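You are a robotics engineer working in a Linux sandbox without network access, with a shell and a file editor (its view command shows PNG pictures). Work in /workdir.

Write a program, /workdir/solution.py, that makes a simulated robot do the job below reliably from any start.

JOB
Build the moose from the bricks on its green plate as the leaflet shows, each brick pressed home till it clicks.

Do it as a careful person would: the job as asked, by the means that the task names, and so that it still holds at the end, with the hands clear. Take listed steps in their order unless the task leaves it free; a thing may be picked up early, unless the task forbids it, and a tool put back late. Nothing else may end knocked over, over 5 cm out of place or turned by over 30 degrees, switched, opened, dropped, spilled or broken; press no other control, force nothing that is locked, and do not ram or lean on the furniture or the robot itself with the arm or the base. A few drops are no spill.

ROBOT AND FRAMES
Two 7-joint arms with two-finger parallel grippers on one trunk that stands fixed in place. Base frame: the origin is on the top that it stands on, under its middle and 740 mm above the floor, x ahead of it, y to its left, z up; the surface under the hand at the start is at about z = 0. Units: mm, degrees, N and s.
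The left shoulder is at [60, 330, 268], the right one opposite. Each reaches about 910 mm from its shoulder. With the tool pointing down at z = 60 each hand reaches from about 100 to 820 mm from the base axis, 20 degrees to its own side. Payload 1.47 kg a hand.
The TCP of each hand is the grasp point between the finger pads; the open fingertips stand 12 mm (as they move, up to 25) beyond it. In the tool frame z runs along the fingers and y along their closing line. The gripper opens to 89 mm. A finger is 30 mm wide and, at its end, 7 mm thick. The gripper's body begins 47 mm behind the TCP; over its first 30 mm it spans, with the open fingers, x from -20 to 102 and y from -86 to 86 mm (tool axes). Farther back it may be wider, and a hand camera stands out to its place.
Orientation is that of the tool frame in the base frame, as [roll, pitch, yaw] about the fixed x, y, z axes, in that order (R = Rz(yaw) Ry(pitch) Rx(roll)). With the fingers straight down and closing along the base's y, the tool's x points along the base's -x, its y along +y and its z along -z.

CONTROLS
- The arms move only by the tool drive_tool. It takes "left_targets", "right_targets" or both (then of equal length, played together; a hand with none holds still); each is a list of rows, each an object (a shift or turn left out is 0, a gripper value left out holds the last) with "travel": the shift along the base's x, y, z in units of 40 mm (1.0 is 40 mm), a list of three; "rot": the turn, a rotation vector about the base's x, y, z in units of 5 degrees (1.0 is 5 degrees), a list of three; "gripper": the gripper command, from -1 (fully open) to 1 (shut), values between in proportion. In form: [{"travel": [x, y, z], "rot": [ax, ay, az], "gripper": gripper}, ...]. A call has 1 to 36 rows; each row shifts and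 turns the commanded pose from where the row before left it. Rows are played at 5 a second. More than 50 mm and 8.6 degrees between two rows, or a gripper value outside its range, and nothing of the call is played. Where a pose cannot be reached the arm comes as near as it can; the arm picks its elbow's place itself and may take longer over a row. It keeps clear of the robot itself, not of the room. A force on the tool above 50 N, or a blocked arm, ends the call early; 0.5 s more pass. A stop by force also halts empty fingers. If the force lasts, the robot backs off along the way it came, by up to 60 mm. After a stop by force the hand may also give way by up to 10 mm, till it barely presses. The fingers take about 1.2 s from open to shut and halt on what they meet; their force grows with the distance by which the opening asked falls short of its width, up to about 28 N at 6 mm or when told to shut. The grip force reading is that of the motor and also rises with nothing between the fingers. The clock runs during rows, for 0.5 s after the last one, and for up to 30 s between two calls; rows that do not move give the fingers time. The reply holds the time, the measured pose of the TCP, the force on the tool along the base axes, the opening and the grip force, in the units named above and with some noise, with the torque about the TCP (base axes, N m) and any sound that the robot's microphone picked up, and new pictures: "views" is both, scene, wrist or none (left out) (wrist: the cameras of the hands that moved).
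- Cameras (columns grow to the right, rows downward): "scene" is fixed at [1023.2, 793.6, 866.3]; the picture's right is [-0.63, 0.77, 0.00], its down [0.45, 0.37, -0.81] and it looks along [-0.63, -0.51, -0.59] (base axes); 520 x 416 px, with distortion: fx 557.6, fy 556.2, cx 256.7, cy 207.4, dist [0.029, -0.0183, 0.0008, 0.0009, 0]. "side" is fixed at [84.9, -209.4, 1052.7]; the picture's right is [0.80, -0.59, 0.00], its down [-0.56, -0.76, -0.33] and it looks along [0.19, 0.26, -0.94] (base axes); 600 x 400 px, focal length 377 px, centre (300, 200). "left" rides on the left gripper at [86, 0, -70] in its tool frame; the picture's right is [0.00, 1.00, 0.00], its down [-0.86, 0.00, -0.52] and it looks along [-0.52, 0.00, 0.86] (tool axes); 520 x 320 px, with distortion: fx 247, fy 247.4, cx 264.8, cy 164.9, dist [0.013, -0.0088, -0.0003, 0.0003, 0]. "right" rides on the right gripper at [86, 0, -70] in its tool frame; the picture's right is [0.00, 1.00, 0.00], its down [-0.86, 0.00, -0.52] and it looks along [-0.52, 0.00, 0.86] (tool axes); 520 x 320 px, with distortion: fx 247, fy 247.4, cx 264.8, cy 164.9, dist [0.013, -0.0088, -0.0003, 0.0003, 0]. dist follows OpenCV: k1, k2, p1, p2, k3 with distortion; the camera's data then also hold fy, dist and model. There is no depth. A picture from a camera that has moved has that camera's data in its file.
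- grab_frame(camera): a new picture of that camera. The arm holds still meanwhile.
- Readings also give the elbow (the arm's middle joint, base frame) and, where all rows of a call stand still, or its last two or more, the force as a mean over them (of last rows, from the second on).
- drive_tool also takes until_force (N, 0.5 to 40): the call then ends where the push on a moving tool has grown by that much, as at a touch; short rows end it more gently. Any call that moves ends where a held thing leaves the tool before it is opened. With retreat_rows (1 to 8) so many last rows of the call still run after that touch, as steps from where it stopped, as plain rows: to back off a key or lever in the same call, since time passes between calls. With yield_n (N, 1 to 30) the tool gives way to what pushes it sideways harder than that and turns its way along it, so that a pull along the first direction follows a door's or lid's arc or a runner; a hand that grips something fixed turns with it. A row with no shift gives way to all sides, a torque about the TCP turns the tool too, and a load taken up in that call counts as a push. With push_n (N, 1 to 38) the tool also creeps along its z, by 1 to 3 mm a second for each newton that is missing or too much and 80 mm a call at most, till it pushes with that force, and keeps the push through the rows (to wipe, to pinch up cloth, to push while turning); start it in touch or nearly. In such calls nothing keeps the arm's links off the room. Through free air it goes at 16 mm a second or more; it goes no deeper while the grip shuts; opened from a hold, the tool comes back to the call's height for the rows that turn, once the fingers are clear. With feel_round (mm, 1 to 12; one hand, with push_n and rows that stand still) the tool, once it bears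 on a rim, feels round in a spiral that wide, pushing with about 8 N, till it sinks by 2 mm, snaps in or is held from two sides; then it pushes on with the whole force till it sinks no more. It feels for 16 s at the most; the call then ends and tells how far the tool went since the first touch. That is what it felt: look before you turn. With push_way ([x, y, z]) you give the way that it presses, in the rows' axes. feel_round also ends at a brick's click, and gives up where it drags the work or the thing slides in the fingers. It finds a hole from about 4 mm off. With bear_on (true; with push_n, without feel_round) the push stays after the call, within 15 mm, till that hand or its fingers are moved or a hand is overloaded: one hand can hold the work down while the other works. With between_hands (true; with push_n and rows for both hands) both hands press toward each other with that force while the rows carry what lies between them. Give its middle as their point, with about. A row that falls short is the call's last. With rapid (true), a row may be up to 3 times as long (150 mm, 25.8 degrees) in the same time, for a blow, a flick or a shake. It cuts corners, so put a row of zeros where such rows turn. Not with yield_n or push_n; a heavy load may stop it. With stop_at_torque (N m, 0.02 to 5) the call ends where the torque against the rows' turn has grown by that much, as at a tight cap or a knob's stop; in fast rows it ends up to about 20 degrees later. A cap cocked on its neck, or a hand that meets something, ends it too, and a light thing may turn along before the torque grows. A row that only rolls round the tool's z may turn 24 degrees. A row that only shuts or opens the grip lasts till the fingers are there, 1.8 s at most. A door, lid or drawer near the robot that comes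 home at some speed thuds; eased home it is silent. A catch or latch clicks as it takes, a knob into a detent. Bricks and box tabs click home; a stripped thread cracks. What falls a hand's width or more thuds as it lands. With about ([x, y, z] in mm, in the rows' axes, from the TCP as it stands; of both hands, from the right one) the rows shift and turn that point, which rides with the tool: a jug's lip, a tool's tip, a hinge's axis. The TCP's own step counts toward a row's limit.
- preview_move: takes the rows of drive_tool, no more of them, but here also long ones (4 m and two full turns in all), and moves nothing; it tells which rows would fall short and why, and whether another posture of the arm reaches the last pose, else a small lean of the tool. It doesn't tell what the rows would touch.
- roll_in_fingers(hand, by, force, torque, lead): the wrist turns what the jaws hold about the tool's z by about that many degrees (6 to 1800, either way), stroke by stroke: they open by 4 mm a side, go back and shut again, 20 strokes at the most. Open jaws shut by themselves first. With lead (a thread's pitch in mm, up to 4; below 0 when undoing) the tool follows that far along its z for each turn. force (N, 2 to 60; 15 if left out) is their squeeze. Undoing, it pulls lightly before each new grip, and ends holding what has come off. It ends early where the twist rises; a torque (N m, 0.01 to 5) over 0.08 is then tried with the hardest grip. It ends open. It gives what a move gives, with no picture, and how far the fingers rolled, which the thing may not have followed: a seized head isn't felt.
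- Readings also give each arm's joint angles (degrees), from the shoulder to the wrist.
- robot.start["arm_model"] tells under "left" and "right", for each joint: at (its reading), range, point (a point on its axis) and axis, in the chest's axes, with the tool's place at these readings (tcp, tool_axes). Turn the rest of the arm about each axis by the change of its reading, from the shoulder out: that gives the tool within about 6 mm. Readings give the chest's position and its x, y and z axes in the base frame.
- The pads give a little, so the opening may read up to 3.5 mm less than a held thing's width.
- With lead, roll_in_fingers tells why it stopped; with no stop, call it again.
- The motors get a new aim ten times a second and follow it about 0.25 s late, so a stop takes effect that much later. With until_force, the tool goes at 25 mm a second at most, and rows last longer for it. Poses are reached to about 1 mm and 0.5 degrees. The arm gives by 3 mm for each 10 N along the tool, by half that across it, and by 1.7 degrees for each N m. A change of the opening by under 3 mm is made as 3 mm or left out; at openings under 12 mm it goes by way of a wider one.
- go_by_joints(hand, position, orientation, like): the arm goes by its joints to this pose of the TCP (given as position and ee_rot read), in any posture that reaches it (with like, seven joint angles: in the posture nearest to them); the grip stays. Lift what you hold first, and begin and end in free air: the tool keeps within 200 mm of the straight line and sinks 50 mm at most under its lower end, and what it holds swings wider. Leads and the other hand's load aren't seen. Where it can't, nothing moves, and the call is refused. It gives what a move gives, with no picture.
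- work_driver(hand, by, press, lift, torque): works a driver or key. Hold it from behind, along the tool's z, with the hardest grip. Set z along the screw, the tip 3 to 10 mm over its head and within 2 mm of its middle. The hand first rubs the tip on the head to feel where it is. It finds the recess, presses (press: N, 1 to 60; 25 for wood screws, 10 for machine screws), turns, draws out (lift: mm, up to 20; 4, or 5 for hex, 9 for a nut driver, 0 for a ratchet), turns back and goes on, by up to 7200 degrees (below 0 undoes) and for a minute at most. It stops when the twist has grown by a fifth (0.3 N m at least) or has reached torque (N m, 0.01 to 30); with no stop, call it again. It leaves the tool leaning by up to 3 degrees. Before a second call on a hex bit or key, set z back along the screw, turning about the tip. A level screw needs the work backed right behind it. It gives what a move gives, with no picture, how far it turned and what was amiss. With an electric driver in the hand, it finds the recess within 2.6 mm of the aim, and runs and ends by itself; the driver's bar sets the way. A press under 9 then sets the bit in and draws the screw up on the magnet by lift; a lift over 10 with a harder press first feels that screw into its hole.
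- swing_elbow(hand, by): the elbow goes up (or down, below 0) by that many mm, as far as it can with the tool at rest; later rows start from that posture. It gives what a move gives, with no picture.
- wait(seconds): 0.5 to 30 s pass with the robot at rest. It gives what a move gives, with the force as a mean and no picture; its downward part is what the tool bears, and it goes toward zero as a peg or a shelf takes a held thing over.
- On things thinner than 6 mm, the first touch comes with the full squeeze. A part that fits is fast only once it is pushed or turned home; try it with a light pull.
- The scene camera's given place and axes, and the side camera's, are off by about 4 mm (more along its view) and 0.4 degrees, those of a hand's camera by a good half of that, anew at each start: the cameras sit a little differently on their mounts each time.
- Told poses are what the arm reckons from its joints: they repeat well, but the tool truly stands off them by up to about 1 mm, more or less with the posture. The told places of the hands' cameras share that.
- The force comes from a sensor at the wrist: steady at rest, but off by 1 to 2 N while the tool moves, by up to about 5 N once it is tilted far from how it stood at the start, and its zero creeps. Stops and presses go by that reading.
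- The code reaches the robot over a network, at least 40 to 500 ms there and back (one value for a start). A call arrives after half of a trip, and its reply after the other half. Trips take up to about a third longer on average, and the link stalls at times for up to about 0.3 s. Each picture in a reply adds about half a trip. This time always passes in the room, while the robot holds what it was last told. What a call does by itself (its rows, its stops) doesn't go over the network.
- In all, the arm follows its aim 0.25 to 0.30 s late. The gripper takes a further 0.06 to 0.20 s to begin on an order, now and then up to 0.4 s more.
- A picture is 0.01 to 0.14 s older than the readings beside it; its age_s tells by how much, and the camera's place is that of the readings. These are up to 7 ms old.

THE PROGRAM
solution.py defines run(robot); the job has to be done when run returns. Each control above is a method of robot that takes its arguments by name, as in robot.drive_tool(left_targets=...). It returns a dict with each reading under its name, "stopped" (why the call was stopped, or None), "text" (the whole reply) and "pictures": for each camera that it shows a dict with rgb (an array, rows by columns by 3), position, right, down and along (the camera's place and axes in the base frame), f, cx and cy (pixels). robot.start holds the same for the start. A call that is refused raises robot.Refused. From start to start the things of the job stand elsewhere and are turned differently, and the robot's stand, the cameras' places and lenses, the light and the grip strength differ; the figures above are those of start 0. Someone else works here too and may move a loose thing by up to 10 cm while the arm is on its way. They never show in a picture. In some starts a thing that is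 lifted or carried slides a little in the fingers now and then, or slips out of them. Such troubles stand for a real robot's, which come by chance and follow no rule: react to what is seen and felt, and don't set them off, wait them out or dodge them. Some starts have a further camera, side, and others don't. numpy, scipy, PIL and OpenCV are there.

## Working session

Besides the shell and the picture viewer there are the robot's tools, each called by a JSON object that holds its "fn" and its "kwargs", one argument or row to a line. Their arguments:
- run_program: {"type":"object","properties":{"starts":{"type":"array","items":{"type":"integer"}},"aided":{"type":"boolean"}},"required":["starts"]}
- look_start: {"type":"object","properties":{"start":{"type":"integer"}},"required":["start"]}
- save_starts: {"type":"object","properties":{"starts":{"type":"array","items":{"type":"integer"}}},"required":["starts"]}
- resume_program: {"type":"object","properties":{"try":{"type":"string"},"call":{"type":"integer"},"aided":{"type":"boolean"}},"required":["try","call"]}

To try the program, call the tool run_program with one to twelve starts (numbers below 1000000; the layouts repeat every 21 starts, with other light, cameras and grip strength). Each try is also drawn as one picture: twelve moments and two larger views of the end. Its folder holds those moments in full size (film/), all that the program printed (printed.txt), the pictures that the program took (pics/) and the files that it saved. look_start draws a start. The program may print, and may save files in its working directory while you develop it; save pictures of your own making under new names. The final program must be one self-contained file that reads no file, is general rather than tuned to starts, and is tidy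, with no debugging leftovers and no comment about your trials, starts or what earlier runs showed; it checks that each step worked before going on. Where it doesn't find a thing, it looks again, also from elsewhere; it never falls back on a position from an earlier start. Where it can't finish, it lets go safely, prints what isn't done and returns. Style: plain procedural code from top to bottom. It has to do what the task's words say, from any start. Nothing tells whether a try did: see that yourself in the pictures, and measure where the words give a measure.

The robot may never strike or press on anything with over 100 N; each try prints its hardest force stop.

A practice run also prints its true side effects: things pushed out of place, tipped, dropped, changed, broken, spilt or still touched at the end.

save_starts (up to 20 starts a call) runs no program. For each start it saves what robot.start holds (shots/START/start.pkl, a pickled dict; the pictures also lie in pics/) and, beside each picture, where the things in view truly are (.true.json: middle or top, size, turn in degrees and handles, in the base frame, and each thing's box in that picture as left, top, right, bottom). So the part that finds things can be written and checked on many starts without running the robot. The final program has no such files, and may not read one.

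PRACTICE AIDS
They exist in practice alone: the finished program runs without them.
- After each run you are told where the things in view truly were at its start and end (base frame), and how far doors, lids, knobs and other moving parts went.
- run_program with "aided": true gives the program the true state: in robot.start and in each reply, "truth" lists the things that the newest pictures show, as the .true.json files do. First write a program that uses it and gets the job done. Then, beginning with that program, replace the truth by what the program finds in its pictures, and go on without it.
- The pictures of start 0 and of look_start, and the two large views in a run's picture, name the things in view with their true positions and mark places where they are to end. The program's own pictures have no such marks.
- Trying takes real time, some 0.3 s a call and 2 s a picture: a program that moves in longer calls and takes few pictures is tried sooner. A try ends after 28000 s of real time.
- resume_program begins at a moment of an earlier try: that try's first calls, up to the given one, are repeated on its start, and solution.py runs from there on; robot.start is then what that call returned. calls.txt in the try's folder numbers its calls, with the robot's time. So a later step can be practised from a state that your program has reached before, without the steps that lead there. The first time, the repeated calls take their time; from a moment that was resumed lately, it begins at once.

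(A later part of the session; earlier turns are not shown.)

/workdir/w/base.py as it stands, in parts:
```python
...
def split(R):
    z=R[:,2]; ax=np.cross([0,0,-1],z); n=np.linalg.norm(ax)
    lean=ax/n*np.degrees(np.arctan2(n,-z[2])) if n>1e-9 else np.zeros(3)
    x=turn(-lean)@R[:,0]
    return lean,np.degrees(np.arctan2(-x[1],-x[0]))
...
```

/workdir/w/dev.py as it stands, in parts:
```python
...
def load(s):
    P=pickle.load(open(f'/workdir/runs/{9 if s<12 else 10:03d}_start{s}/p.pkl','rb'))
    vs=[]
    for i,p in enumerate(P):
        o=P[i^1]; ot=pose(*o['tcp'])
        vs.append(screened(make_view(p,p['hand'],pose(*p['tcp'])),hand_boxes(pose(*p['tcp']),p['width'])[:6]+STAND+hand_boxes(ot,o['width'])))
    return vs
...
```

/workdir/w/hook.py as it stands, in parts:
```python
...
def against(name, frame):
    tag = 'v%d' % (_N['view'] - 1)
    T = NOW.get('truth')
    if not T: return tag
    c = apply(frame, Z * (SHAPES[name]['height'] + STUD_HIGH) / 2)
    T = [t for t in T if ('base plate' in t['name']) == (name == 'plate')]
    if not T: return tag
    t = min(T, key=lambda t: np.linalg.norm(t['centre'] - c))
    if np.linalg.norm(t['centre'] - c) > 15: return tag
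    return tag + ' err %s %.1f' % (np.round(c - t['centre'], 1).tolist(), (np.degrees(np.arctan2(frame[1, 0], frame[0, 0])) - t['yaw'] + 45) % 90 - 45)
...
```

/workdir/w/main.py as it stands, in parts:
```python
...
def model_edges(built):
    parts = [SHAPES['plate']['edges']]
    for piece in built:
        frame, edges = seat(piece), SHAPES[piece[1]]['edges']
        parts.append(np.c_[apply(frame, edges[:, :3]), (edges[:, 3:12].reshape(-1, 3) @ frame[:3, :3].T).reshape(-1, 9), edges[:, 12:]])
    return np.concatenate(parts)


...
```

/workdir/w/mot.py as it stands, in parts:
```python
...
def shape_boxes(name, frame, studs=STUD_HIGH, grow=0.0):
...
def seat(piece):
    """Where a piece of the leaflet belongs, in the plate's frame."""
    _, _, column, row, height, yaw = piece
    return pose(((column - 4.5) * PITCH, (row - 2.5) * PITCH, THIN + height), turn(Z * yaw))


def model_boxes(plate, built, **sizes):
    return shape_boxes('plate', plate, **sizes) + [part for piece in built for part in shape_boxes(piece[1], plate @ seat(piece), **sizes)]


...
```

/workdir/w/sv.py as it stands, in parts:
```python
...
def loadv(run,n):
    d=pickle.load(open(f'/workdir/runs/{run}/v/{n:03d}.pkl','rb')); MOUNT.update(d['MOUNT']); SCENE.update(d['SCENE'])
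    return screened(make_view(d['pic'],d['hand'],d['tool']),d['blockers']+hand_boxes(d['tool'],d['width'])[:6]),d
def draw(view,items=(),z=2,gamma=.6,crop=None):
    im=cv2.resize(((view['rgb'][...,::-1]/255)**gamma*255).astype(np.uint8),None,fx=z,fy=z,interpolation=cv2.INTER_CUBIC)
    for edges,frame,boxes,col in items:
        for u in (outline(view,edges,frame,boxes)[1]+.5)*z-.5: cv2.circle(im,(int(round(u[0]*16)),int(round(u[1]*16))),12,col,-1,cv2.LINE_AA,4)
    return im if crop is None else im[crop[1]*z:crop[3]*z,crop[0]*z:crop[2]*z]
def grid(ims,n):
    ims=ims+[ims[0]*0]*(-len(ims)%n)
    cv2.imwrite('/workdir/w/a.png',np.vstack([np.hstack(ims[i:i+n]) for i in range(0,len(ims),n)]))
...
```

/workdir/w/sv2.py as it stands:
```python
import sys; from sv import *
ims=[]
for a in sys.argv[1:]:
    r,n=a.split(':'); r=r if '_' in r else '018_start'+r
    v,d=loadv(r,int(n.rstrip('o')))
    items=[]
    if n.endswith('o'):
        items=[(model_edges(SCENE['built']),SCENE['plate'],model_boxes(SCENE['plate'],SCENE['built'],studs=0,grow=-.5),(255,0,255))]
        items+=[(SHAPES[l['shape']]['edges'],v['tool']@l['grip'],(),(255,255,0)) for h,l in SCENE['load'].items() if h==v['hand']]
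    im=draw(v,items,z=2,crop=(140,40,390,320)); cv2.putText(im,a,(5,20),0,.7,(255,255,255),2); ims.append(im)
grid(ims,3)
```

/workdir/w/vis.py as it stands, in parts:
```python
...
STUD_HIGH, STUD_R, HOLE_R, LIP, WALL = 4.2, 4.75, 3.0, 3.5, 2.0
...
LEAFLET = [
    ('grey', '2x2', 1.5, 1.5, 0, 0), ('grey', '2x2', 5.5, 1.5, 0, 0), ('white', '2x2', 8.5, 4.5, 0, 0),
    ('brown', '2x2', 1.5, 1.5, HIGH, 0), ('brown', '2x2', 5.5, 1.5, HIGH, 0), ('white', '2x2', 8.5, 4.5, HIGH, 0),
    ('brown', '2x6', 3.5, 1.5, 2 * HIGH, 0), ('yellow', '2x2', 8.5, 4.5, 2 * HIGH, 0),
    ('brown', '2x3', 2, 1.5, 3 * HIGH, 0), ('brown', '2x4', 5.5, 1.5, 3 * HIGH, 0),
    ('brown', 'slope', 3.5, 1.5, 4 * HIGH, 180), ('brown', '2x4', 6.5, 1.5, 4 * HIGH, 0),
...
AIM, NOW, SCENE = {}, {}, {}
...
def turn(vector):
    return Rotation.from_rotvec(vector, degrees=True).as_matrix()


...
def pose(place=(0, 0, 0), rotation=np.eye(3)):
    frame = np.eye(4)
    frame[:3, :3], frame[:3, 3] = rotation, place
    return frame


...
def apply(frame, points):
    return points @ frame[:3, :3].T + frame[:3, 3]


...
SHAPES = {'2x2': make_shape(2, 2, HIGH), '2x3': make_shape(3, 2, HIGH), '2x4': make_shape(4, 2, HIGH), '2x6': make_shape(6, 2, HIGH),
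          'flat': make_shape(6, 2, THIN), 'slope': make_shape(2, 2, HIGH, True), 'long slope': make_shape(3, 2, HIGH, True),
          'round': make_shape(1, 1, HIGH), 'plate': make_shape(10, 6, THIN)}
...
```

```bash
cd /workdir/runs && head -3 020_start58/calls.txt; awk '/^17 beige round/{f=1} f' 020_start58/log.txt | grep -vE '^  (load|seen)' | sed -E 's/drift.*//; s/\([-0-9.]+\)//g' | cut -c1-150 | head -100; grep -B6 -A3 "passed its limit" 020_start58/log.txt | cut -c1-220
```

```text
1 1.0 s drive_tool
2 2.4 s drive_tool
3 5.6 s go_by_joints
17 beige round [71. 31. 0.] None t 1111.5 2128
  move round right [450 77 31 -36 -20 23 0] 0 [361. -49. 40.] 1122.0
17 beige round [346. -40. 9.] right -2.7 t 1147.5 2162
  model [-1.5 1.2 -0. 0. -0.1 0.3] 0.27  v103 err [-0.3, 1.3, 0.3] 0.7
  push 4.1/3 4.1/4 4.1/4 4.0/6 at [ 3. -0.5] 
  model [ 0.3 -0.3 0.1 0.1 0.1 0.3] 0.22  v104 err [0.0, 1.0, 0.4] 1.0
  bearing [ 2.3 1.3 4.2 0. 0.1 -0.7] [-0.1 0.2 -0.2 0. -0. 0. ]
  push 4.1/4 4.1/4 at [-0.1 0.3] 
  model [ 0.2 -0. 0.1 0.1 0.1 0.1] 0.22  v105 err [0.2, 0.9, 0.4] 1.0
  bearing [ 0.1 0.1 4.2 0.1 -0.4 0.4] [ 0.3 -0.3 -0. -0. 0. 0. ]
  push 3.9/3 3.9/4 at [-0.6 0.4] 
  model [-0.1 0.1 0.2 0.1 0.1 -0. ] 0.24  v106 err [0.1, 1.0, 0.5] 1.0
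  bearing [-0.8 -1.2 4. -0.1 -0.2 0.1] [-0.2 -0.3 -0. -0. 0. -0. ]
  push 4.1/3 4.0/5 at [-1. 0.2] 
  model [-0.1 0. 0.2 0.1 0.2 -0. ] 0.25  v107 err [0.0, 1.0, 0.5] 1.0
  bearing [-0.8 -1. 4. -0.2 0.4 0.1] [-0. 0.2 0. -0. 0. 0. ]
  push 4.2/1 4.2/4 4.2/6 at [ 0.6 -0.2] 
  model [1.6 0.8 0.1 0.1 0.2 0.3] 0.23  v108 err [0.6, 0.8, 0.4] 0.3
  bearing [-0.4 -0.7 4.8 -0.1 -0.2 -0.2] [ 0.1 0. -0. -0. 0. -0. ]
  push 4.0/4 4.0/4 4.0/4 at [-0.9 0.3] 
  model [ 0. 0.2 0. 0.1 0.2 -0.1] 0.27  v109 err [0.6, 1.0, 0.3] 0.2
  bearing [-0.4 -0.8 4. -0.1 -0.2 -0.1] [ 0.3 0.1 0. -0. 0. -0. ]
   ['heard: pop', 'stops so far: 1, the hardest at 52 N']
  push 3.7/3 POP at [-0.3 0.9] 
  model [-0.1 0.1 0.2 0.2 0.2 -0.2] 0.32  v110 err [0.5, 1.0, 0.5] -0.0
  push 0.3/5 CLICK at [-0.2 -0.4] 
17 beige round [345. -25. 9.] right -2.6 t 1243.5 2322
  model [ 1.2 0.3 0.1 0.1 -0.1 -0.2] 0.28  v112 err [0.7, 1.4, 0.4] -0.2
  push 3.8/1 3.7/4 3.7/4 3.7/4 3.7/6 at [3. 0.1] 
  model [-0.6 -0.3 0.1 0.1 0.2 0.3] 0.22  v113 err [0.0, 1.1, 0.4] 0.1
  bearing [ 2.7 1.3 4.4 -0. 0. -0.4] [-0. -0.2 -0.5 0. -0. 0. ]
   ['heard: pop', 'stops so far: 1, the hardest at 52 N']
  push 4.1/3 4.1/4 4.2/3 4.0/5 POP at [0.3 0.1] 
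  unwind right [-24.0, 12.5, 70.4, 138.2, -18.9, 39.0, 0.7]
  model [ 0.4 -0. 0.2 0.2 0.2 -0.2] 0.33  v114 err [0.4, 1.1, 0.5] -0.0
  push 0.4/4 CLICK at [-0.6 -1. ] 
17 beige round [345. -25. 9.] right -2.6 t 1309.9 2416
  model [-0.1 0.3 0.3 0.1 0. -0.3] 0.25  v116 err [0.3, 1.4, 0.6] 0.6
  push 4.0/2 4.0/4 4.0/4 3.9/5 at [3.1 0.1] 
  model [-0.3 -0.3 0.4 0.1 0.3 0. ] 0.28  v117 err [0.1, 1.1, 0.7] 0.6
  bearing [ 3.1 0.2 4.2 0.2 0.1 -0. ] [ 0.3 0.1 -0.3 0. -0. -0. ]
  push 4.0/3 4.0/4 at [-0.1 0.4] 
  model [0.2 0.4 0.6 0.1 0.3 0.1] 0.40  v118 err [0.3, 1.5, 0.9] 0.8
  bearing [-0.3 -0.7 4. -0.3 0. -0.3] [ 0.1 -0.5 -0. 0. 0. -0. ]
  push 3.9/1 4.0/4 at [-0.1 0.4] 
  model [ 0.1 -0.4 0.5 0.1 0.3 -0.1] 0.33  v119 err [0.4, 0.1, 0.8] 0.7
  bearing [-0.4 -0.4 4. 0.1 -0.1 -0. ] [0.3 0.6 0. 0. 0. 0. ]
  push 3.9/1 3.9/4 3.9/4 3.8/6 at [-0.4 -0.5] 
  model [-0.1 0. 0.5 0.1 0.3 -0. ] 0.27  v120 err [0.3, 0.2, 0.8] 0.7
  bearing [-0.6 0.6 3.8 0. 0.2 -0. ] [-0.1 -0.1 -0. -0. 0. 0. ]
  push 3.8/1 3.7/4 at [ 0.4 -0. ] 
  model [-0. 0.1 0.6 0.1 0.3 -0.1] 0.27  v121 err [0.3, 0.3, 0.9] 0.6
  bearing [-0.3 0. 3.7 -0. -0. 0.2] [-0.4 -0.1 0. -0. 0. 0. ]
  push 3.8/1 3.8/4 at [-1. 0.2] 
  model [ 0.1 -0.1 0.6 0.1 0.2 -0. ] 0.26  v122 err [0.4, 0.3, 0.9] 0.6
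  bearing [-1.7 -0.1 3.8 -0. -0. -0.3] [-0.3 -0. 0. -0. -0. 0. ]
   ['heard: pop', 'stops so far: 1, the hardest at 52 N']
  push 3.6/3 POP at [-0.2 0.9] 
  model [ 0. -0.2 0.2 0.2 0.2 0.2] 0.31  v123 err [0.4, 0.1, 0.5] 0.8
  push 0.5/4 CLICK at [ 0.1 -1.6] 
17 beige round [346. -25. 9.] right -2.6 t 1410.4 2585
  shut 15.6 19.7 [-0.3 -0.1 0.6]
  model [ 0.2 -0. 0.1 0.1 -0. -0.1] 0.27  v125 err [0.6, 0.0, 0.4] 0.8
  push 4.2/2 3.8/4 at [ 2.9 -0.5] 
  model [0.7 0.2 0.6 0.1 0.1 0.4] 0.23  v126 err [1.3, 0.2, 0.9] 1.2
  bearing [ 1.1 1.7 4.3 -0.4 0.3 -0.7] [ 0.5 0.1 -0.4 0. -0. -0. ]
  push 4.2/3 4.1/4 at [-1. 0.] 
  model [-0. -0.1 0.6 0.1 0.1 -0.1] 0.24  v127 err [1.3, 0.1, 0.9] 1.1
  bearing [ 0.1 -0.4 4.1 0.1 0. -0.1] [ 0.2 -0. -0. 0. 0. 0. ]
  push 4.2/2 4.2/4 4.2/4 at [-0.6 -0.1] 
  model [0.1 0. 0.6 0.1 0.2 0. ] 0.27  v128 err [1.3, 0.1, 0.9] 1.1
  bearing [-0.3 -0.4 4.2 0.1 0. -0.1] [-0. 0.2 -0. 0. 0. 0. ]
  push 3.9/2 3.9/4 at [-0.4 0.4] 
  model [-0.2 0.3 0.6 0.1 0.2 -0. ] 0.27  v129 err [1.1, 0.4, 0.9] 1.1
  bearing [-0.3 -1.1 3.9 0.1 0. -0.1] [-0.2 -0.4 0. -0. 0. 0. ]
  push 3.9/3 3.8/4 at [-0.2 0.1] 
  model [ 0.3 -0.1 0.6 0.1 0.2 0.2] 0.24  v130 err [1.4, 0.2, 0.9] 1.2
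  bearing [ 0.2 -0.2 3.9 0.1 0. -0.2] [-0.1 -0.1 0. 0. -0. 0. ]
   ['heard: pop', 'stops so far: 1, the hardest at 52 N']
  push 4.0/4 POP at [-0.9 -0.2] 
  model [-0.4 0.1 0.2 0.2 0.2 -0.4] 0.32  v131 err [1.0, 0.3, 0.5] 0.8
  push 0.4/3 CLICK at [-0.5 -0.8] 
17 beige round [345. -25. 9.] right -2.5 t 1495.8 2728
  shut 15.6 19.6 [-0.3 0. 0.2]
  model [ 0.1 0.6 0.2 0. -0.1 -1. ] 0.33  v133 err [1.0, 1.0, 0.5] -0.1
  push 4.2/3 3.9/4 3.9/4 3.9/4 3.9/4 3.9/4 at [ 2.5 -0. ] 
  model [ 0.4 -0.3 0.1 -0. -0. -0.4] 0.32  v134 err [1.4, 0.6, 0.4] -0.5
  bearing [ 1.5 -1.3 4.2 -0.3 -0.1 0.2] [ 0.1 0.3 -0.3 -0. -0. 0. ]
   ['heard: pop', 'stops so far: 1, the hardest at 52 N']
  push 3.2/1 2.7/3 2.3/4 2.3/4 2.3/4 1.2/4 0.8/4 0.7/4 0.0/4 0.0/4 0.0/6 0.0/6 -0.2/8 -0.2/7 POP at [-0.1 -0.1] 
  model [-0.5 -0.3 1. 0.2 0.5 0.8] 0.24  v135 err [0.9, 1.3, 1.3] 0.2
  push 0.4/5 CLICK at [-1.1 0.3] 
18 beige round [197. 66. 9.] right -1.3 t 1556.2 2845
  model [-0.6 0.1 0.6 0.1 0.1 -0.1] 0.37  v137 err [1.3, 1.4, 0.9] 0.1
  push 4.7/6 at [2.6 0.1] 
  model [-0.1 -0.2 0.6 0.1 0.1 -0. ] 0.32  v138 err [1.2, 1.3, 0.9] 0.1
  bearing [2.1 0.1 4.2 0.2 0.1 0.1] [-0.5 0.1 0.5 -0. 0. 0. ]
  push 2.8/2 2.8/2 2.3/4 1.6/3 1.6/3 0.1/3 0.1/3 -0.4/5 CLICK at [-0.7 -0.1] 
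  model [-0.3 -0.3 -0.2 0.1 -0. -0.3] 0.30  v139 err [-0.1, 0.9, 0.1] -0.3
  push 0.2/4 CLICK at [-0.6 -0.8] 
6 brown 2x6 [ 7. 149. 0.] right 0.3 t 501.1 1106
  seen [-0.4 -0.7 -0. 0. -0. 0.4] 0.31 78 v61 err [-0.3, 0.4, -0.3] -0.1 False ['2x6 77', '2x4 51']
  load [ 0.1 0.1 -0.4 0. -0.2 0.1] 0.36
  model [ 0.1 -0.2 0.4 0.2 -0.1 0.2] 0.35  v62 err [0.8, 0.8, 0.7] -0.3
  push 3.7/12 3.2/18 0.7/19 CLICK 0.4/26 -0.4/29 -3.0/31 -3.4/36 -9.2/26r at [0.5 0. ] drift [-0.6 -0.6] [3.6 0.5]
  model [-0.2 1. 0.3 0.1 0. 0.2] 0.29  v63 err [0.7, 0.8, 0.6] -0.1
  stopped right stopped in row 1 (right hand): the force on the tool passed its limit at 52 N (the reading [ 8.1 3.8 22.3 0.4 -0.4 0.2]
  push 0.3/3 0.3/12 0.3/17 0.2/25 0.2/31 0.2/37 0.2/42r 0.2/39r 0.0/42r 0.5/3r at [-0.1 -0.8] drift [-2.8 0.5] [-0.9 -0.4]
  model [-0.9 -2.9 -0.6 0.2 0.1 0.3] 0.35  v64 err [1.8, -1.1, -0.3] 1.2
  push 3.2/9 0.5/12 CLICK at [-0.1 0.5] drift [-0.3 0.6] [-1.2 -1.5]
```

```bash
cd /workdir/w && cat > sv3.py <<'EOF'
import sys; from sv import *
ims=[]
for a in sys.argv[1:]:
    r,n=a.split(':'); r=r if '_' in r else '020_start'+r
    v,d=loadv(r,int(n.rstrip('o')))
    items=[]
    if n.endswith('o'):
        d2=pickle.load(open(f'/workdir/runs/{r}/v/{int(n[:-1])+1:03d}.pkl','rb')); S=d2['SCENE'] if v['hand'] in d2['SCENE']['load'] else SCENE
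        hid=[b for h,l in S['load'].items() if h==v['hand'] for b in shape_boxes(l['shape'],v['tool']@l['grip'])]
        items=[(model_edges(SCENE['built']),S['plate'],model_boxes(S['plate'],SCENE['built'],studs=0,grow=-.5)+hid,(255,0,255))]
        items+=[(SHAPES[l['shape']]['edges'],v['tool']@l['grip'],(),(255,255,0)) for h,l in S['load'].items() if h==v['hand']]
    im=draw(v,items,z=4,crop=(205,110,330,240),gamma=.5); cv2.putText(im,a,(5,20),0,.7,(255,255,255),2); ims.append(im)
grid(ims,3)
EOF
python3 sv3.py 58:105 58:105o 58:119o 58:127 58:127o 58:134o
```

```text
(no output)
```

View /workdir/w/a.png

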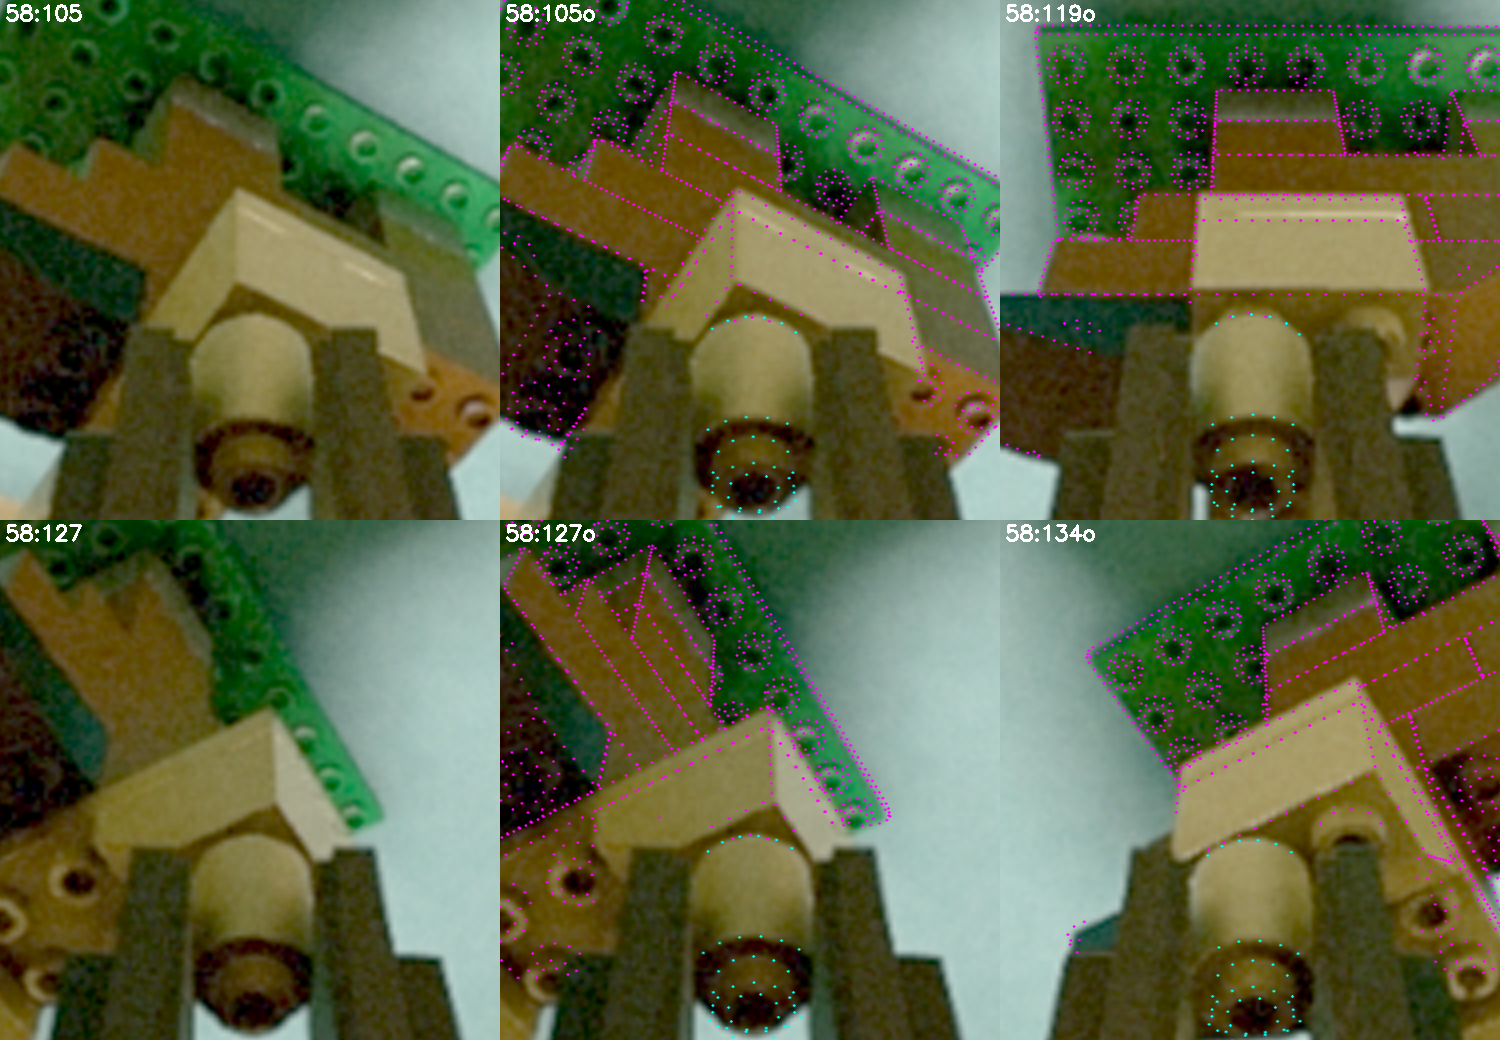

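```bash
cd /workdir/runs && grep -l "feel_round" */solution.py | tr '\n' ' '; echo; grep -l "bear_on" */solution.py | tr '\n' ' '; echo; grep -l "push_n" */solution.py | tr '\n' ' '; ls /workdir/w; cat /workdir/w/exp.py
```

```text
011_start13/solution.py 012_start13/solution.py 013_start13/solution.py 014_start13/solution.py 

005_start2/solution.py 011_start13/solution.py 012_start13/solution.py 013_start13/solution.py 014_start13/solution.py a.png
acc.pkl
all.py
b.png
bak16
bak17
bak18
base.py
cal.pkl
cam.py
col.pkl
det0.pkl
det1.pkl
det10.pkl
det11.pkl
det12.pkl
det13.pkl
det14.pkl
det15.pkl
det16.pkl
det17.pkl
det18.pkl
det19.pkl
det2.pkl
det20.pkl
det3.pkl
det4.pkl
det5.pkl
det6.pkl
det7.pkl
det8.pkl
det9.pkl
dev.py
exp.py
geo.py
hook.py
leaf.py
leaf0.png
leaf1.png
leaf2.png
lst.py
m0.png
m1.png
main.py
mk.sh
mont.py
mot.py
o0.txt
o1.txt
o2.txt
pan.pkl
resume.txt
sc0.png
sc1.png
sc2.png
sv.py
sv2.py
sv3.py
t1.py
t10.py
t11.py
t12.py
t13.py
t14.py
t15.py
t16.py
t17.py
t18.py
t19.py
t2.py
t20.py
t21.py
t22.py
t23.py
t24.py
t3.py
t4.py
t5.py
t6.py
t7.py
t8.py
t9.py
t_noise.py
tag0.pkl
tag1.pkl
tag10.pkl
tag11.pkl
tag12.pkl
tag13.pkl
tag14.pkl
tag15.pkl
tag16.pkl
tag17.pkl
tag18.pkl
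tag19.pkl
tag2.pkl
tag20.pkl
tag3.pkl
tag4.pkl
tag5.pkl
tag6.pkl
tag7.pkl
tag8.pkl
tag9.pkl
vis.py
def run(robot):
    s = int(_os.getcwd().split('start')[-1])
    NOW.update(robot=robot, reading=robot.start, joints=0)
    AIM.update({hand: tool_of(hand) for hand in SIDE})
    SCENE.update(loose=[], built=[], fallen=set(), load={}, hand='left')
    take_stock()
    LEAFLET[:] = [('brown', '2x6', 3.5, 1.5, 0, 0), ('beige', 'round', 6, 1, HIGH, 0), ('beige', 'round', 1, 2, HIGH, 0)]
    ANTLERS[:] = []
    rng = np.random.default_rng(s)
    real = press_on
    def probe(plan, piece):
        if piece[1] != 'round': return real(plan, piece)
        hand = plan['hand']; load, target = SCENE['load'][hand], seat(piece)
        load['grip'] = load['grip'] @ plan['spin']
        tool_at = lambda h: SCENE['plate'] @ pose(Z * h) @ target @ inverse(load['grip'])
        def line():
            view = look(hand); grip = fit_load(view, load)
            model_stands([view], shape_boxes(piece[1], view['tool'] @ grip, grow=0.5), target[:3, 3])
            load['grip'] = pose(grip[:3, 3], load['grip'][:3, :3])
        if not travel(hand, tool_at(HOVER)): return False
        line()
        for k in range(28):
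            r, a = 1.5 * np.sqrt(rng.uniform()) * (k > 0), rng.uniform(0, 6.283)
            sh = pose((r * np.cos(a), r * np.sin(a), 0))
            drive(hand, [tool_at(7) @ sh], step=10); home_in(hand, tool_at(7) @ sh)
            z, p0 = force_of(hand), tool_of(hand); seated = tool_at(0); out = turn(Z * posture(hand, seated)[1]) @ X
            h = p0[2, 3] - seated[2, 3]
            command(hand, [pose(-0.4 * out - Z * (h - 2.4)) @ AIM[hand]], step=3.5)
            o0, o1 = (inverse(seated) @ p0)[:3, 3], (inverse(seated) @ tool_of(hand))[:3, 3]
            f = (force_of(hand) - z) @ seated[:3, :3]
            note('PROBE', s, LEAFLET.index(piece), hand, *np.round(np.r_[o0[:2], o1[:2], -o1[2], f, (out @ seated[:3, :3])[:2]], 2))
            if k > 20 and -o1[2] < 3.3: break
            drive(hand, [raised(AIM[hand], 6)])
            if -o1[2] < 3.8: drive(hand, [tool_at(HOVER)]); line()
        push_home(hand, tool_at(0), apply(SCENE['plate'], studs_under(piece).mean(0)), 8, len(SCENE['built']) + 1, -4)
        set_width(hand, load['span'] + 7); del SCENE['load'][hand]; drive(hand, [raised(AIM[hand], 35)], step=20)
        NOW['joints'] = len(SCENE['built']) + 1
        return True
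    globals()['press_on'] = probe
    for _ in range(9):
        if to_build(): next_step()
    final_check()
```

```bash
cd /workdir/runs && for r in 011 012 013 014; do echo "== $r"; grep -n -B3 -A6 "feel_round" ${r}_start13/solution.py | cut -c1-200 | head -30; grep -iE "felt|spiral|drag|feel" ${r}_start13/printed.txt ${r}_start13/log.txt 2>/dev/null | cut -c1-420 | head -8; done; grep -h PROBE 019_*/log.txt | wc -l
```

```text
== 011
1182-    drive(hand, [tool_at(8)], step=10)
1183-    home_in(hand, tool_at(8))
1184-    checkpoint('press', plan=plan, piece=piece)  #dev
1185:    order('drive_tool', **{hand + '_targets': [{}] * 5}, push_n=25, feel_round=3)
1186-    note('  press', np.round(difference(tool_of(hand), tool_at(0)), 1), NOW['reading'][hand + '_contact_force'], heard())  #dev
1187-    home = clicked()
1188-    set_width(hand, load['span'] + 7)
1189-    del SCENE['load'][hand]
1190-    drive(hand, [tool_at(45)], step=20)
1191-    plate, mean = fit_model([look(hand)], SCENE['plate'], SCENE['built'] + [piece])
== 012
1182-    drive(hand, [tool_at(8)], step=10)
1183-    home_in(hand, tool_at(8))
1184-    checkpoint('press', plan=plan, piece=piece)  #dev
1185:    order('drive_tool', **{hand + '_targets': [{}] * 5}, push_n=25, feel_round=3)
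1186-    note('  press', np.round(difference(tool_of(hand), tool_at(0)), 1), NOW['reading'][hand + '_contact_force'], heard())  #dev
1187-    home = clicked()
1188-    set_width(hand, load['span'] + 7)
1189-    del SCENE['load'][hand]
1190-    drive(hand, [tool_at(45)], step=20)
1191-    plate, mean = fit_model([look(hand)], SCENE['plate'], SCENE['built'] + [piece])
== 013
1182-    drive(hand, [tool_at(8)], step=10)
1183-    home_in(hand, tool_at(8))
1184-    checkpoint('press', plan=plan, piece=piece)  #dev
1185:    order('drive_tool', **{hand + '_targets': [{}] * 5}, push_n=25, feel_round=3)
1186-    note('  press', np.round(difference(tool_of(hand), tool_at(0)), 1), NOW['reading'][hand + '_contact_force'], heard())  #dev
1187-    home = clicked()
1188-    set_width(hand, load['span'] + 7)
1189-    del SCENE['load'][hand]
1190-    drive(hand, [tool_at(45)], step=20)
1191-    plate, mean = fit_model([look(hand)], SCENE['plate'], SCENE['built'] + [piece])
== 014
1190-    drive(hand, [tool_at(8)], step=10)
1191-    home_in(hand, tool_at(8))
1192-    checkpoint('press', plan=plan, piece=piece)  #dev
1193:    order('drive_tool', **{hand + '_targets': [{}] * 5}, push_n=25, feel_round=3)
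1194-    note('  press', np.round(difference(tool_of(hand), tool_at(0)), 1), NOW['reading'][hand + '_contact_force'], heard())  #dev
1195-    home = clicked()
1196-    set_width(hand, load['span'] + 7)
1197-    del SCENE['load'][hand]
1198-    drive(hand, [tool_at(45)], step=20)
1199-    plate, mean = fit_model([look(hand)], SCENE['plate'], SCENE['built'] + [piece])
291
```

```bash
cd /workdir/runs && python3 - <<'EOF'
import glob,re,numpy as np
import matplotlib; matplotlib.use('Agg')
EOF
python3 - <<'EOF'
import glob,re,numpy as np,cv2
R={}
for f in sorted(glob.glob('/workdir/runs/019_*/log.txt')):
    for l in open(f):
        if l.startswith('PROBE'):
            p=l.split(); R.setdefault((p[1],p[2],p[3]),[]).append([float(x) for x in p[4:]])
ims=[]
for k,v in R.items():
    v=np.array(v); im=np.full((300,300,3),255,np.uint8)
    for r in (0.5,1,1.5): cv2.circle(im,(150,150),int(r*80),(200,200,200),1)
    for x in v:
        h=x[4]; col=(0,160,0) if h<3.4 else (0,160,255) if h<3.85 else (0,0,255)
        cv2.circle(im,(int(150+80*x[2]),int(150+80*x[3])),4,col,-1); cv2.putText(im,'%.1f'%h,(int(155+80*x[2]),int(150+80*x[3])),0,.35,(0,0,0),1)
    cv2.putText(im,' '.join(k),(5,15),0,.5,(0,0,0),1); ims.append(im)
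ims+= [ims[0]*0]*(-len(ims)%5)
cv2.imwrite('/workdir/w/a.png',np.vstack([np.hstack(ims[i:i+5]) for i in range(0,len(ims),5)]))
EOF
```

```text
Traceback (most recent call last):
  File "<stdin>", line 2, in <module>
ModuleNotFoundError: No module named 'matplotlib'
```

View /workdir/w/a.png

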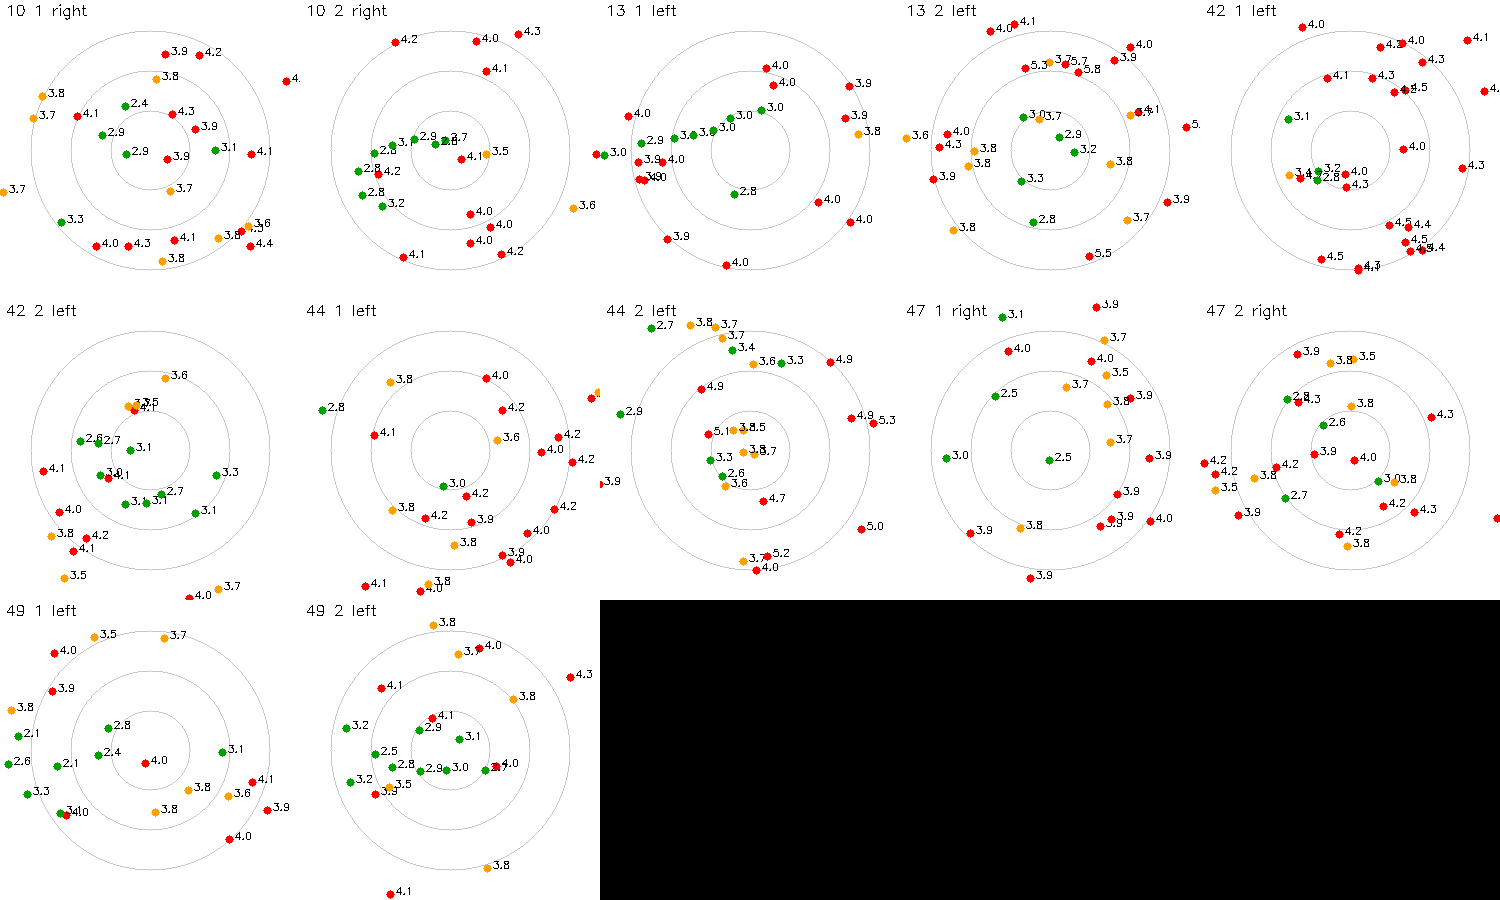

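```bash
cd /workdir/w && cat > tr.py <<'EOF'
# truth of model pieces relative to their seats: tr.py run n...
import sys; from sv import *
for n in sys.argv[2:]:
    d=pickle.load(open(f'/workdir/runs/{sys.argv[1]}/v/{int(n):03d}.pkl','rb')); T=d['truth'] or []
    P=d['SCENE']['plate']; pl=[t for t in T if 'base plate' in t['name']]
    if n==sys.argv[2] and len(sys.argv)==3: print(T[0])
    if pl:
        yaw=np.degrees(np.arctan2(P[1,0],P[0,0])); yaw+=(pl[0]['yaw']-yaw+45)%90-45
        P=pose(np.r_[pl[0]['centre'][:2],pl[0]['centre'][2]-5.3],turn(Z*yaw))
    out=[]
    for k,p in enumerate(LEAFLET):
        c=apply(P@seat(p),Z*(SHAPES[p[1]]['height']+STUD_HIGH)/2)
        t=min(T,key=lambda t:np.linalg.norm(t['centre']-c))
        if np.linalg.norm(t['centre']-c)<9: out.append('%d:%s'%(k,np.round((t['centre']-c)@P[:3,:3],1).tolist()))
    print(n,d['clock'],bool(pl),' '.join(out).replace(', ',','))
EOF
python3 tr.py 020_start67 74; python3 tr.py 020_start67 81 84 85 88 89 92 96 102 103 106 108 111 116 343 | cut -c1-420
```

```text
{'name': 'green base plate', 'centre': [315.0, 70.0, 14.0], 'size': [160.0, 96.0, 11.0], 'yaw': 170.0, 'tilt': 0, 'foot_top_z': [9.0, 20.0]}
74 788.8 True 0:[-0.0,0.4,0.2] 1:[-0.9,-0.6,0.2] 2:[-0.5,-0.5,0.2] 3:[-1.0,0.3,-0.0] 4:[-0.9,-0.6,-0.0] 5:[-0.5,-0.5,-0.0] 6:[-0.5,-0.1,0.8] 7:[-0.5,-0.5,0.8] 8:[-0.8,-0.3,0.6] 9:[-0.9,-0.6,0.6] 10:[-0.5,-0.1,0.4] 11:[-0.6,-0.8,0.4] 12:[-0.9,-0.6,0.2] 13:[-0.3,-0.6,0.2] 14:[-0.9,-0.6,2.4]
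81 891.4 True 0:[0.3,-0.4,0.2] 1:[0.4,-0.2,0.2] 2:[-0.1,0.8,0.2] 3:[0.3,-0.4,-0.0] 4:[0.4,-0.2,-0.0] 5:[-0.1,0.8,-0.0] 6:[0.8,-0.2,0.8] 7:[-0.1,0.8,0.8] 8:[0.5,-0.8,0.6] 9:[0.4,-0.2,0.6] 10:[0.8,-0.2,0.4] 11:[0.7,-0.1,0.4] 12:[0.4,-0.2,0.2] 13:[0.0,0.4,0.2] 14:[0.4,-0.2,0.4]
84 911.8 True 0:[-0.0,0.4,0.2] 1:[0.1,-0.5,0.2] 2:[0.5,-0.3,0.2] 3:[-0.0,0.4,-0.0] 4:[0.1,-0.5,-0.0] 5:[0.5,-0.3,-0.0] 6:[-0.5,-0.1,0.8] 7:[0.5,-0.3,0.8] 8:[0.0,0.8,0.6] 9:[0.1,-0.5,0.6] 10:[-0.5,-0.1,0.4] 11:[0.2,0.4,0.4] 12:[-0.1,0.5,0.2] 13:[-0.3,-0.6,0.2] 14:[-0.1,0.5,0.4]
85 927.5 True 0:[0.1,0.6,0.2] 1:[0.2,0.8,0.2] 2:[-0.1,0.8,0.2] 3:[0.1,0.6,-0.0] 4:[0.2,0.8,-0.0] 5:[-0.1,0.8,-0.0] 6:[0.6,0.8,0.8] 7:[-0.1,0.8,0.8] 8:[0.3,0.1,0.6] 9:[0.2,0.8,0.6] 10:[0.6,0.8,0.4] 11:[0.5,0.9,0.4] 12:[0.2,0.8,0.2] 13:[-0.2,1.4,0.2] 14:[0.2,0.8,0.4]
88 977.5 True 0:[0.1,0.6,0.2] 1:[0.2,0.8,0.2] 2:[-0.1,0.8,0.2] 3:[0.1,0.6,-0.0] 4:[0.2,0.8,-0.0] 5:[-0.1,0.8,-0.0] 6:[0.6,0.8,0.8] 7:[-0.1,0.8,0.8] 8:[0.3,0.1,0.6] 9:[0.2,0.8,0.6] 10:[0.6,0.8,0.4] 11:[0.5,0.9,0.4] 12:[0.2,0.8,0.2] 13:[-0.2,1.4,0.2] 14:[0.2,0.8,0.4]
89 990.3 True 0:[0.1,0.6,0.2] 1:[0.2,0.8,0.2] 2:[-0.1,0.8,0.2] 3:[0.1,0.6,-0.0] 4:[0.2,0.8,-0.0] 5:[-0.1,0.8,-0.0] 6:[0.6,0.8,0.8] 7:[-0.1,0.8,0.8] 8:[0.3,0.1,0.6] 9:[0.2,0.8,0.6] 10:[0.6,0.8,0.4] 11:[0.5,0.9,0.4] 12:[0.2,0.8,0.2] 13:[-0.2,1.4,0.2] 14:[0.2,0.8,0.4]
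92 1014.8 True 0:[0.1,0.6,0.2] 1:[0.2,0.8,0.2] 2:[-0.1,0.8,0.2] 3:[0.1,0.6,-0.0] 4:[0.2,0.8,-0.0] 5:[-0.1,0.8,-0.0] 6:[0.6,0.8,0.8] 7:[-0.1,0.8,0.8] 8:[0.1,1.1,0.6] 9:[0.2,0.8,0.6] 10:[0.6,0.8,0.4] 11:[0.5,0.9,0.4] 12:[0.0,1.8,0.2] 13:[-0.2,1.4,0.2] 14:[0.0,1.8,0.4]
96 1043.8 True 0:[0.1,0.6,0.2] 1:[0.2,0.8,0.2] 2:[-0.1,0.8,0.2] 3:[0.1,0.6,-0.0] 4:[0.2,0.8,-0.0] 5:[-0.1,0.8,-0.0] 6:[0.6,0.8,0.8] 7:[-0.1,0.8,0.8] 8:[0.1,1.1,0.6] 9:[0.2,0.8,0.6] 10:[0.6,0.8,0.4] 11:[0.5,0.9,0.4] 12:[0.0,1.8,0.2] 13:[-0.2,1.4,0.2] 14:[0.0,1.8,0.4]
102 1125.2 True 0:[0.1,0.6,0.2] 1:[0.2,0.8,0.2] 2:[-0.1,0.8,0.2] 3:[0.1,0.6,-0.0] 4:[0.2,0.8,-0.0] 5:[-0.1,0.8,-0.0] 6:[0.6,0.8,0.8] 7:[-0.1,0.8,0.8] 8:[0.1,1.1,0.6] 9:[0.2,0.8,0.6] 10:[0.6,0.8,0.4] 11:[0.5,0.9,0.4] 12:[0.0,1.8,0.2] 13:[-0.2,1.4,0.2] 14:[0.0,1.8,0.4]
103 1147.6 True 0:[0.1,0.6,0.2] 1:[0.2,0.8,0.2] 2:[-0.1,0.8,0.2] 3:[0.1,0.6,-0.0] 4:[0.2,0.8,-0.0] 5:[-0.1,0.8,-0.0] 6:[0.6,0.8,0.8] 7:[-0.1,0.8,0.8] 8:[0.1,1.1,0.6] 9:[0.2,0.8,0.6] 10:[0.6,0.8,0.4] 11:[0.5,0.9,0.4] 12:[0.0,1.8,0.2] 13:[-0.2,1.4,0.2] 14:[0.0,1.8,0.4]
106 1184.0 True 0:[0.1,0.6,0.2] 1:[0.2,0.8,0.2] 2:[-0.1,0.8,0.2] 3:[0.1,0.6,-0.0] 4:[0.2,0.8,-0.0] 5:[-0.1,0.8,-0.0] 6:[0.6,0.8,0.8] 7:[-0.1,0.8,0.8] 8:[0.1,1.1,0.6] 9:[0.2,0.8,0.6] 10:[0.6,0.8,0.4] 11:[0.5,0.9,0.4] 12:[0.0,1.8,0.2] 13:[-0.2,1.4,0.2] 14:[0.0,1.8,0.4]
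108 1217.2 True 0:[0.3,-0.4,0.2] 1:[0.4,-0.2,0.2] 2:[-0.1,0.8,0.2] 3:[0.3,-0.4,-0.0] 4:[0.4,-0.2,-0.0] 5:[-0.1,0.8,-0.0] 6:[-0.2,-0.4,0.8] 7:[-0.1,0.8,0.8] 8:[0.3,0.1,0.6] 9:[0.4,-0.2,0.6] 10:[-0.2,-0.4,0.4] 11:[0.7,-0.1,0.4] 12:[0.2,0.8,0.2] 13:[0.0,0.4,0.2] 14:[0.2,0.8,0.4]
111 1250.1 True 0:[0.3,-0.4,0.2] 1:[0.4,-0.2,0.2] 2:[-0.1,0.8,0.2] 3:[0.3,-0.4,-0.0] 4:[0.4,-0.2,-0.0] 5:[-0.1,0.8,-0.0] 6:[-0.2,-0.4,0.8] 7:[-0.1,0.8,0.8] 8:[0.3,0.1,0.6] 9:[0.4,-0.2,0.6] 10:[-0.2,-0.4,0.4] 11:[0.7,-0.1,0.4] 12:[0.2,0.8,0.2] 13:[0.0,0.4,0.2] 14:[0.2,0.8,0.4]
116 1316.4 True 0:[0.3,-0.4,0.2] 1:[0.4,-0.2,0.2] 2:[0.1,-0.2,0.2] 3:[0.3,-0.4,-0.0] 4:[0.4,-0.2,-0.0] 5:[0.1,-0.2,-0.0] 6:[0.8,-0.2,0.8] 7:[0.1,-0.2,0.8] 8:[0.3,0.1,0.6] 9:[0.4,-0.2,0.6] 10:[0.8,-0.2,0.4] 11:[0.7,-0.1,0.4] 12:[0.4,-0.2,0.2] 13:[0.2,-0.6,0.2] 14:[0.4,-0.2,0.4]
343 1968.2 True 0:[0.3,-0.4,0.2] 1:[0.4,-0.2,0.2] 2:[0.1,-0.2,0.2] 3:[0.3,-0.4,-0.0] 4:[0.4,-0.2,-0.0] 5:[0.1,-0.2,-0.0] 6:[0.8,-0.2,0.8] 7:[0.1,-0.2,0.8] 8:[0.3,0.1,0.6] 9:[0.4,-0.2,0.6] 10:[0.8,-0.2,0.4] 11:[0.7,-0.1,0.4] 12:[0.4,-0.2,0.2] 13:[0.2,-0.6,0.2] 14:[0.4,-0.2,0.4]
```

```bash
cd /workdir/w && python3 - <<'EOF'
import pickle
for n in (84,85,88,89,92,96,102,103,106,107,108,343):
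    d=pickle.load(open(f'/workdir/runs/020_start67/v/{n:03d}.pkl','rb'))
    print(n,[(t['name'][:22],t['centre'],t['tilt'],t['foot_top_z']) for t in d['truth'] if t['centre'][2]>118])
EOF
python3 sv2.py 020_start67:104 020_start67:105 020_start67:106 020_start67:107 020_start67:108 020_start67:112
```

```text
84 [('brown two-by-two brick', [303.0, 89.0, 123.0], 0, [111.0, 135.0]), ('black two-by-three slo', [264.0, 97.0, 123.0], 0, [111.0, 135.0]), ('beige two-by-six build', [303.0, 89.0, 136.0], 1, [130.0, 142.0])]
85 [('brown two-by-two brick', [303.0, 89.0, 123.0], 0, [111.0, 135.0]), ('black two-by-three slo', [264.0, 96.0, 123.0], 0, [111.0, 135.0]), ('beige two-by-six build', [303.0, 89.0, 136.0], 1, [130.0, 142.0])]
88 [('brown two-by-two brick', [303.0, 89.0, 123.0], 0, [111.0, 135.0]), ('black two-by-three slo', [264.0, 96.0, 123.0], 0, [111.0, 135.0]), ('beige two-by-six build', [303.0, 89.0, 136.0], 0, [131.0, 142.0])]
89 [('brown two-by-two brick', [303.0, 89.0, 123.0], 0, [111.0, 135.0]), ('black two-by-three slo', [264.0, 96.0, 123.0], 0, [111.0, 135.0]), ('beige two-by-six build', [303.0, 89.0, 136.0], 1, [130.0, 142.0])]
92 [('brown two-by-two brick', [303.0, 88.0, 123.0], 1, [111.0, 135.0]), ('black two-by-three slo', [264.0, 96.0, 123.0], 1, [111.0, 135.0]), ('beige two-by-six build', [303.0, 88.0, 136.0], 1, [130.0, 142.0])]
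96 [('brown two-by-two brick', [303.0, 88.0, 123.0], 1, [111.0, 135.0]), ('black two-by-three slo', [264.0, 96.0, 123.0], 1, [111.0, 135.0]), ('beige two-by-six build', [303.0, 88.0, 136.0], 2, [130.0, 143.0])]
102 [('brown two-by-two brick', [303.0, 88.0, 123.0], 1, [111.0, 135.0]), ('black two-by-three slo', [264.0, 96.0, 123.0], 1, [111.0, 135.0]), ('beige two-by-six build', [303.0, 88.0, 136.0], 2, [130.0, 143.0])]
103 [('brown two-by-two brick', [303.0, 88.0, 123.0], 1, [111.0, 135.0]), ('black two-by-three slo', [264.0, 96.0, 123.0], 1, [111.0, 135.0]), ('beige two-by-six build', [303.0, 88.0, 136.0], 2, [130.0, 143.0])]
106 [('brown two-by-two brick', [303.0, 88.0, 123.0], 1, [111.0, 135.0]), ('black two-by-three slo', [264.0, 96.0, 123.0], 1, [111.0, 135.0]), ('beige two-by-six build', [303.0, 88.0, 136.0], 2, [130.0, 143.0])]
107 [('brown two-by-two brick', [303.0, 88.0, 123.0], 1, [111.0, 135.0]), ('black two-by-three slo', [264.0, 96.0, 123.0], 1, [111.0, 135.0]), ('beige two-by-six build', [303.0, 88.0, 136.0], 2, [130.0, 143.0])]
108 [('brown two-by-two brick', [303.0, 89.0, 123.0], 0, [111.0, 135.0]), ('black two-by-three slo', [264.0, 97.0, 123.0], 0, [111.0, 135.0]), ('beige two-by-six build', [303.0, 89.0, 136.0], 1, [130.0, 142.0])]
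343 [('brown two-by-two brick', [304.0, 92.0, 123.0], 0, [111.0, 135.0]), ('black two-by-three slo', [265.0, 100.0, 123.0], 0, [111.0, 135.0]), ('beige two-by-six build', [304.0, 92.0, 136.0], 1, [130.0, 142.0])]
```

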